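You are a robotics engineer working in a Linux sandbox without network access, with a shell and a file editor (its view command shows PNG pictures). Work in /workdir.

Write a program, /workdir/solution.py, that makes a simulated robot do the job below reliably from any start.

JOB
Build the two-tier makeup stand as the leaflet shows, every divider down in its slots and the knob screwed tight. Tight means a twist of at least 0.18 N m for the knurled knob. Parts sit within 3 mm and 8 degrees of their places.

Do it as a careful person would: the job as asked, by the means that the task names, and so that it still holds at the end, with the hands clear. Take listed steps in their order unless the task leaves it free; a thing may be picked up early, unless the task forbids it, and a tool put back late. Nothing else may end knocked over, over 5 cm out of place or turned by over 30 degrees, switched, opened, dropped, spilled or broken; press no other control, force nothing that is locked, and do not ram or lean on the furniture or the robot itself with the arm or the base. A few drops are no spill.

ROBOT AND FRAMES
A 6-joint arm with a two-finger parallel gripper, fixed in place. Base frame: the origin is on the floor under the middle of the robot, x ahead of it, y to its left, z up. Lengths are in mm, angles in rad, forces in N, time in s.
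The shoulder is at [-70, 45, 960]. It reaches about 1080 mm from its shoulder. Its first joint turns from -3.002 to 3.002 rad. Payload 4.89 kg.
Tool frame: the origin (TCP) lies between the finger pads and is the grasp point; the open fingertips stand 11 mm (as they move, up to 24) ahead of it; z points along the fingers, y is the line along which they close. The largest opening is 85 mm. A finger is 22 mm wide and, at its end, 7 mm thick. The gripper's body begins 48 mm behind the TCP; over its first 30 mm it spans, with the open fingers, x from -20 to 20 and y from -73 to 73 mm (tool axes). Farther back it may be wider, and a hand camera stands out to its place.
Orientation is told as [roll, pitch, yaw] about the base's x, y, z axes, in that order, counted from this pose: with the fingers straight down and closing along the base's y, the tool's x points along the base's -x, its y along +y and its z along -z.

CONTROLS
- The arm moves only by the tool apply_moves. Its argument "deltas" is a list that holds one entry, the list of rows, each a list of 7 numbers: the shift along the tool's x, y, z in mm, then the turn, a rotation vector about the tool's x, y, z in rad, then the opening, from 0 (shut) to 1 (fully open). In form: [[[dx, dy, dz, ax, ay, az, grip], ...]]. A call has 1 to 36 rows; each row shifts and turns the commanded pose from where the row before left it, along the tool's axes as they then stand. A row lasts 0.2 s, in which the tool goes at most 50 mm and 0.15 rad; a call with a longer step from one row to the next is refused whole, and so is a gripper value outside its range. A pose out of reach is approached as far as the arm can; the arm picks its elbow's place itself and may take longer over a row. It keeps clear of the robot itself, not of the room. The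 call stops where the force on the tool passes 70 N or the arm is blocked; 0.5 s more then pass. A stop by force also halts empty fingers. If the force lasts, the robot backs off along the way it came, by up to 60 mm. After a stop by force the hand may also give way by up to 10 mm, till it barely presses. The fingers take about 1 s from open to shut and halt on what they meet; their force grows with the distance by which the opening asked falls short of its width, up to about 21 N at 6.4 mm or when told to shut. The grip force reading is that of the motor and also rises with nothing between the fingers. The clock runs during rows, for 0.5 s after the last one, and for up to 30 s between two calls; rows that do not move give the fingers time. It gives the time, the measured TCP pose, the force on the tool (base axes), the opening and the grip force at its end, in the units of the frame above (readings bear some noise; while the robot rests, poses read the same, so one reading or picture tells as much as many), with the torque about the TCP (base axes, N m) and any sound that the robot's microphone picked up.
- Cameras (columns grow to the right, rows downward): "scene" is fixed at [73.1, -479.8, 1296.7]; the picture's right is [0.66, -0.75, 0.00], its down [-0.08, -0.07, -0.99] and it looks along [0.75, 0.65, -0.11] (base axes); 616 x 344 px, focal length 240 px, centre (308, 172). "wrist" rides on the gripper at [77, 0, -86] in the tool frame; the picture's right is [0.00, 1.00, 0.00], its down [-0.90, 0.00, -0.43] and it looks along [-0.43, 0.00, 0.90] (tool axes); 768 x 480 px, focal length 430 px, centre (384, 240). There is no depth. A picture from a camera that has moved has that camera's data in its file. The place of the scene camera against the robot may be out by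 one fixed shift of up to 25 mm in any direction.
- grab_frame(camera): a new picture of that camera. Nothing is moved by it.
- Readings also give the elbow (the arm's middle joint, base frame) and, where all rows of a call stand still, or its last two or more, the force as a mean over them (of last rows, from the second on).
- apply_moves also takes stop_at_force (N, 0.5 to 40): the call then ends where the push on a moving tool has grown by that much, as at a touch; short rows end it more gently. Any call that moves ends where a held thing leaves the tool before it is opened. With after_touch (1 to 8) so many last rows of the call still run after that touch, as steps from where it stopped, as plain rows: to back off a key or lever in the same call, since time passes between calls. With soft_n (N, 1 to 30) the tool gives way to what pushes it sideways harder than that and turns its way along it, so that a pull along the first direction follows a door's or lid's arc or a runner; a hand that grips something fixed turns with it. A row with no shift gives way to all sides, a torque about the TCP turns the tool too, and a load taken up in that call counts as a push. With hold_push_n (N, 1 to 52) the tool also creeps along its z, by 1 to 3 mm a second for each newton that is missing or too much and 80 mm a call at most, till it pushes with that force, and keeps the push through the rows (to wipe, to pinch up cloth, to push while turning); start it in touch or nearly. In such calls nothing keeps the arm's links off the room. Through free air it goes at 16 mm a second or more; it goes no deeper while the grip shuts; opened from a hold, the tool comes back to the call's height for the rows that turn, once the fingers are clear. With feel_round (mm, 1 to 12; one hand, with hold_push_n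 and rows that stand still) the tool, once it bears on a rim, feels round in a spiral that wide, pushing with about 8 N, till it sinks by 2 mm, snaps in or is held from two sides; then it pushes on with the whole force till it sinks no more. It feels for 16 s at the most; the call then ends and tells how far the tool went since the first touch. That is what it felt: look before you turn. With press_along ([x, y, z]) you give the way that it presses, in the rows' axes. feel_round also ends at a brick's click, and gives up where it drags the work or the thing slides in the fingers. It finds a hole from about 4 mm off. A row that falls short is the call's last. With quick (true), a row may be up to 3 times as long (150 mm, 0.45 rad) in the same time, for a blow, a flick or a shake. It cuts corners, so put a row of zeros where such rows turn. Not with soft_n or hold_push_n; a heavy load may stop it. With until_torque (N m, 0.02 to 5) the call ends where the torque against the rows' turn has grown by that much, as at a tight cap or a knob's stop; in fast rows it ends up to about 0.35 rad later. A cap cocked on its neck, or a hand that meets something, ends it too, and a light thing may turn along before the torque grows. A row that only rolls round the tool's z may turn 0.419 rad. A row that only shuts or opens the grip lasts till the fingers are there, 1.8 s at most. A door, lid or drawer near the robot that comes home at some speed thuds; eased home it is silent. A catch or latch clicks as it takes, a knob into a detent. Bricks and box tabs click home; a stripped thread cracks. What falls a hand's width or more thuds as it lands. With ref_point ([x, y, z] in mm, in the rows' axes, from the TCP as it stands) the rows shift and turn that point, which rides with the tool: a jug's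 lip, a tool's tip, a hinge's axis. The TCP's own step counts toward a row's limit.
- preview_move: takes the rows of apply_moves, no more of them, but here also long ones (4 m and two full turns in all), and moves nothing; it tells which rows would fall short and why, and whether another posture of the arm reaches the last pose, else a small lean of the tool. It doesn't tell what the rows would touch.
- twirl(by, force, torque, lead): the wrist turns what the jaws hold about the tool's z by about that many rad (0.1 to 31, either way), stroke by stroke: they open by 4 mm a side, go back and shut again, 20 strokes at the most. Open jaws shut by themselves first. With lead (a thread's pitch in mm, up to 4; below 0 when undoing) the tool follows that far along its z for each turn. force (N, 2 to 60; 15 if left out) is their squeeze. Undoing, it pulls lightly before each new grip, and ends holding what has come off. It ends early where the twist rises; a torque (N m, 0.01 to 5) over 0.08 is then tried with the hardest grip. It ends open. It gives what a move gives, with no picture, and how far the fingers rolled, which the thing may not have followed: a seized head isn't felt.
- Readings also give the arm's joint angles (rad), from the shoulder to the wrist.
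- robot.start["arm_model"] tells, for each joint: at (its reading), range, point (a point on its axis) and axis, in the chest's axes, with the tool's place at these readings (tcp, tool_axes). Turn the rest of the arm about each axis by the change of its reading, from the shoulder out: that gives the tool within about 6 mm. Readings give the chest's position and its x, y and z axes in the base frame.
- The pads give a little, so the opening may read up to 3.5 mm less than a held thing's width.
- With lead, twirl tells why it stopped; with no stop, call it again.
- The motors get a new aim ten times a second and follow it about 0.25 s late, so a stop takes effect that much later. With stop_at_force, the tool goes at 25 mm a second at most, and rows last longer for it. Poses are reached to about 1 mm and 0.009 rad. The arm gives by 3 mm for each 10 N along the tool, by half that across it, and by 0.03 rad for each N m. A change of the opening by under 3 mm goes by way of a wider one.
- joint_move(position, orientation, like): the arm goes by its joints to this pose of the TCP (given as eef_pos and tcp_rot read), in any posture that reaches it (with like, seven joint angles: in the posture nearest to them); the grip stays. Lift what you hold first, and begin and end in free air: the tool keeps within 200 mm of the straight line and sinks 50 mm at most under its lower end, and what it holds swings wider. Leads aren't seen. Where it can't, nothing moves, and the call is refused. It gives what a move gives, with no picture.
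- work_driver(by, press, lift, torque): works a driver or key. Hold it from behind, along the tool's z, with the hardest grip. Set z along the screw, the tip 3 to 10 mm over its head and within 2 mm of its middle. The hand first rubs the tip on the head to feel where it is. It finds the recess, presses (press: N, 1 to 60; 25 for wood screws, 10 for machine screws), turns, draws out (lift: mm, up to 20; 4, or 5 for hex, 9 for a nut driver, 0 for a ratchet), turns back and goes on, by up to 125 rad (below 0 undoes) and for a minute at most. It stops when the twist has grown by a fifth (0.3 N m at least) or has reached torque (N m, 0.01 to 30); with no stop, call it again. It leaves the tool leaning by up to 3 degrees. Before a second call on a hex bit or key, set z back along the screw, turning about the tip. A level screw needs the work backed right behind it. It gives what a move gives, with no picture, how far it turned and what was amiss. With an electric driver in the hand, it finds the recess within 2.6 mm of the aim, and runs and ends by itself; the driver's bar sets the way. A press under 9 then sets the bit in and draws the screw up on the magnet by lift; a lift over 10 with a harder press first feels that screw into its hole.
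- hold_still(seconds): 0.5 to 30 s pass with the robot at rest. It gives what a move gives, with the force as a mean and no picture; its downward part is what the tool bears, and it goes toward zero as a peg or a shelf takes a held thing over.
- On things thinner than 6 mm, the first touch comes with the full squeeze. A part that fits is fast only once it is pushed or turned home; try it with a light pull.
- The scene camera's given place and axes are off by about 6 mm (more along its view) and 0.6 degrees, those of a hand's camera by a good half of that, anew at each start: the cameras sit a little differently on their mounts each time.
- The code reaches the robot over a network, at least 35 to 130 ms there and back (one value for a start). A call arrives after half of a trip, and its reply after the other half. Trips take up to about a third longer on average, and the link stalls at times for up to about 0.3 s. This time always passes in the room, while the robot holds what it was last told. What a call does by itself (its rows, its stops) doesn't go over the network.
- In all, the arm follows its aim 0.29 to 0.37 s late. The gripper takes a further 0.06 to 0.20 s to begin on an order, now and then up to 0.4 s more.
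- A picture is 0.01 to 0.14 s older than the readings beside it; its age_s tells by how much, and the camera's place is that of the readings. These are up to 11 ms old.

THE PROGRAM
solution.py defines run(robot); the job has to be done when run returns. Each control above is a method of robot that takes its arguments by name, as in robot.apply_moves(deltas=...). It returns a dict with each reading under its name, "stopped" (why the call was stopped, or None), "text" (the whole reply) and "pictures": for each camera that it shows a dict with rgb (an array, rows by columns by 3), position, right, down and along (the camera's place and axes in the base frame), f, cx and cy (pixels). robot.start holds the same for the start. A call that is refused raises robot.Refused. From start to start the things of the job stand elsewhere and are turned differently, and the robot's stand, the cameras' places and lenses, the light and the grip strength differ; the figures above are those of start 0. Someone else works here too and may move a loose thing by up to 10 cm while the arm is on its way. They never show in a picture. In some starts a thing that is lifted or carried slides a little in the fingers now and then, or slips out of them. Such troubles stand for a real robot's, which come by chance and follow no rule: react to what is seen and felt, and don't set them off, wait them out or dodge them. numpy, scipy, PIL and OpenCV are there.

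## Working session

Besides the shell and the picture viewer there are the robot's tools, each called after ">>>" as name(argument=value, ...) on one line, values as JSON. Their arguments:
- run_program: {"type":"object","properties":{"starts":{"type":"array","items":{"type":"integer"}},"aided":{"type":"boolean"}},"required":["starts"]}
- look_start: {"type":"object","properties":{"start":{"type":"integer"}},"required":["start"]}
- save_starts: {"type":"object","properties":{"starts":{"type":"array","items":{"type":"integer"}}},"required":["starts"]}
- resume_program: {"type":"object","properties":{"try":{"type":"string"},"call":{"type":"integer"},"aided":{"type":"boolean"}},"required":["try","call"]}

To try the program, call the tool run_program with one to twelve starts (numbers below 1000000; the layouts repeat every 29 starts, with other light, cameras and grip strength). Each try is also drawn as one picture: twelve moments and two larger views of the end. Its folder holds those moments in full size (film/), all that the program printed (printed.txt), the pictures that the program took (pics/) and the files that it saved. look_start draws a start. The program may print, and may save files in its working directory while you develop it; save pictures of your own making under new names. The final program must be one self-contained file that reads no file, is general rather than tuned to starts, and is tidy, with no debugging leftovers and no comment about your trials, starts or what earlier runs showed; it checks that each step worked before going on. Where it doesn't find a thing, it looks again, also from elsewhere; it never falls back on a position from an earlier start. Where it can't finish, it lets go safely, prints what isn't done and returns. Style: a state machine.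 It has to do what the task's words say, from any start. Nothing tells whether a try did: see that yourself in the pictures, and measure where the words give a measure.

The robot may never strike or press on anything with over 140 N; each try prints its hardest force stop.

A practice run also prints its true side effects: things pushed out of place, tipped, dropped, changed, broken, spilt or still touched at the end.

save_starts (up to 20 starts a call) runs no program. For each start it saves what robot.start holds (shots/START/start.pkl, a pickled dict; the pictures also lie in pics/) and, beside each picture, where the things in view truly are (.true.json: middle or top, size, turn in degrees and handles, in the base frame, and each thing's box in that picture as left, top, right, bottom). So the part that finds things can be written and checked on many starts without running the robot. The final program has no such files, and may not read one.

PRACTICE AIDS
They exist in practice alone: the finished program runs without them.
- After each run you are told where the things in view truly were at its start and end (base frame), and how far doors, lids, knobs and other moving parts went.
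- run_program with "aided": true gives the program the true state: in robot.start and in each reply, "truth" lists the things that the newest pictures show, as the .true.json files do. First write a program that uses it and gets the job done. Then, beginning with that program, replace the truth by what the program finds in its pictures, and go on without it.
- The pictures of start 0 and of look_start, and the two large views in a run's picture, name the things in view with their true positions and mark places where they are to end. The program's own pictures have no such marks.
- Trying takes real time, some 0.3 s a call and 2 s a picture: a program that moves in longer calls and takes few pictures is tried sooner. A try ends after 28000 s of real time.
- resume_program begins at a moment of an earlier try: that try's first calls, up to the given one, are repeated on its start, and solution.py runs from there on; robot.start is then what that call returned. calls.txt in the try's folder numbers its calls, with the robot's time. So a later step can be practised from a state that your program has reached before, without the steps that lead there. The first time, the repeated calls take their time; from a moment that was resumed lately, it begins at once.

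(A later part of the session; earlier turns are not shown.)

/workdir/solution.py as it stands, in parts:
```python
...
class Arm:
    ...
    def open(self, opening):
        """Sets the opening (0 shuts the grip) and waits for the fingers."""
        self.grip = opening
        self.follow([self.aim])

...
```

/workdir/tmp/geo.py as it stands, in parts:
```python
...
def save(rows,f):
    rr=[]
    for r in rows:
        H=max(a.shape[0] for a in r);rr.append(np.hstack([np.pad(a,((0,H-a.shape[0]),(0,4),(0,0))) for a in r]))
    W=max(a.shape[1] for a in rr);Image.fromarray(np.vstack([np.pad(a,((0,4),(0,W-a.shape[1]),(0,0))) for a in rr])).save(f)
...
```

View /workdir/tmp/m_lower.png

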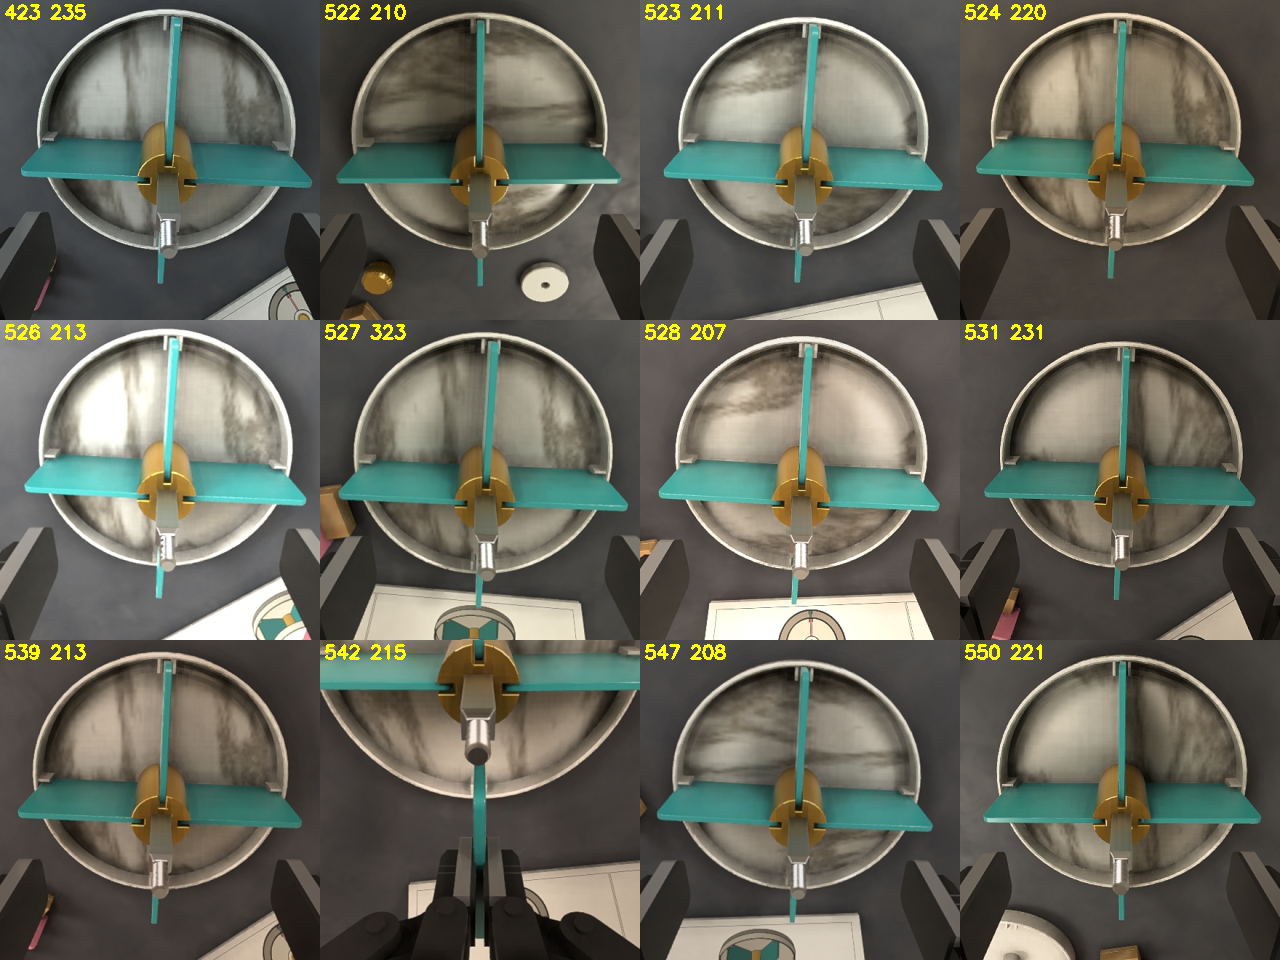

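View /workdir/tmp/m527.png

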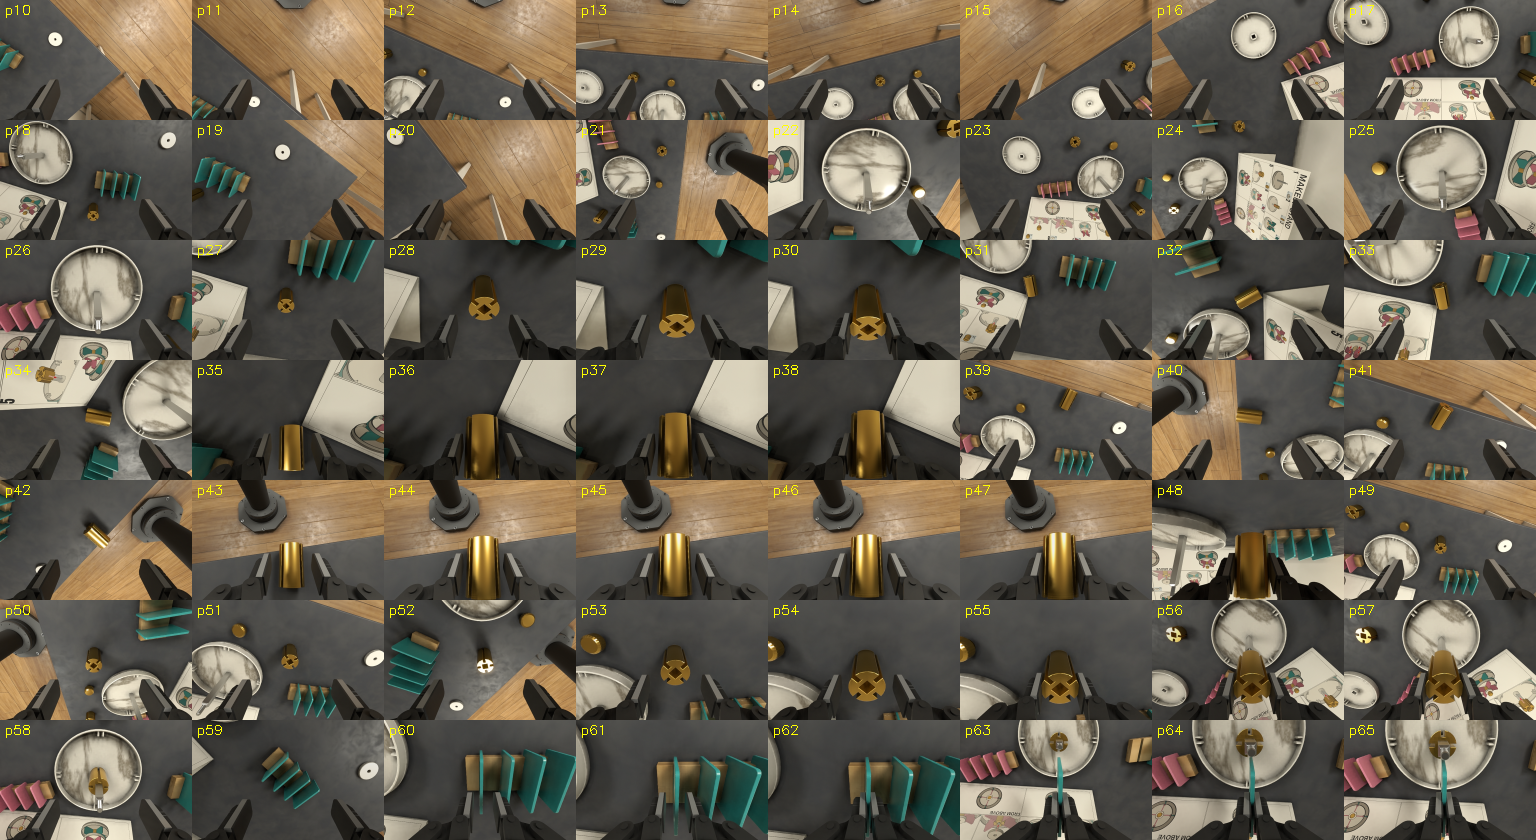

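```bash
cd /workdir; python3 - <<'EOF'
import glob, os
from PIL import Image
fs = [f for f in sorted(glob.glob('runs/031_start542/pics/*_wrist.png')) if int(os.path.basename(f)[:3]) > 215][:6]
print([os.path.basename(f) for f in fs])
m = Image.new('RGB', (1536, 640))
for i, f in enumerate(fs): m.paste(Image.open(f).convert('RGB').resize((512, 320)), (512 * (i % 3), 320 * (i // 3)))
m.save('tmp/m.png')
EOF
cmp solution.py runs/031_start550/solution.py && echo "solution.py is the file that ran"; grep -nE "^import|^from" solution.py; grep -nE "print\(|truth|pickle|\.save\(|imwrite|[^.a-z_]open\(" solution.py; grep -niE "#.*(start [0-9]|trial|run [0-9]|earlier|debug|todo)" solution.py; awk 'length > 120' solution.py | wc -l; sed -n 1,20p solution.py
```

```text
['217_wrist.png', '219_wrist.png', '235_wrist.png', '237_wrist.png', '239_wrist.png', '243_wrist.png']
solution.py is the file that ran
8:import itertools
9:from collections import Counter
10:from dataclasses import dataclass
12:import cv2
13:import numpy as np
14:from scipy.ndimage import binary_fill_holes, gaussian_filter1d
15:from scipy.optimize import minimize
16:from scipy.spatial import cKDTree
17:from scipy.spatial.transform import Rotation
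288:    def open(self, opening):
1721:        print('The stand is built and its knob is tight.')
1729:        print(f'Stopped: {reason}. Not fitted: {left}. The knob is not tight.')
0
"""Builds the two-tier makeup stand of the leaflet and screws its knob tight.

The program is a state machine (class Job). It finds every part with the wrist
camera, which it first calibrates on the rim of the stand's base, and fits the
parts in the leaflet's order. Lengths are in mm, angles in rad, forces in N.
A pose is a 4 x 4 matrix in the robot's base frame.
"""
import itertools
from collections import Counter
from dataclasses import dataclass

import cv2
import numpy as np
from scipy.ndimage import binary_fill_holes, gaussian_filter1d
from scipy.optimize import minimize
from scipy.spatial import cKDTree
from scipy.spatial.transform import Rotation

# ------------------------------------------------------------------ geometry
```

View /workdir/tmp/m.png

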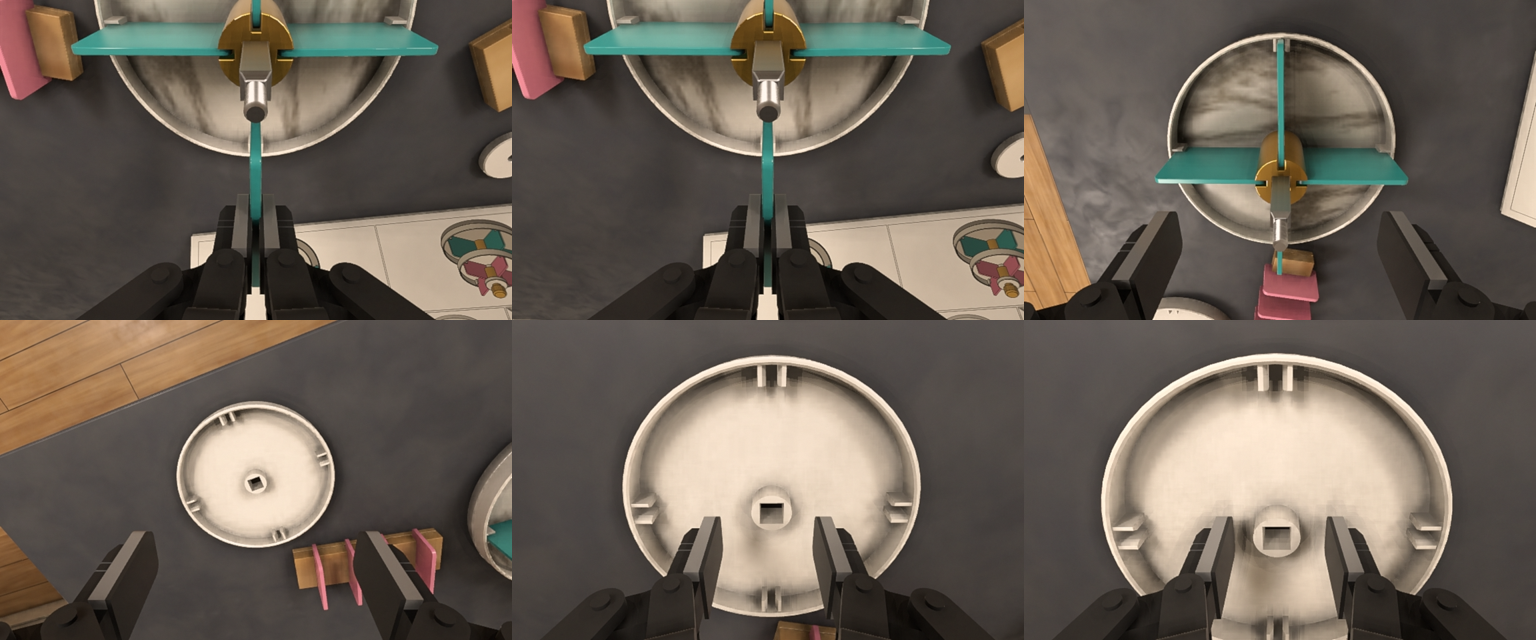

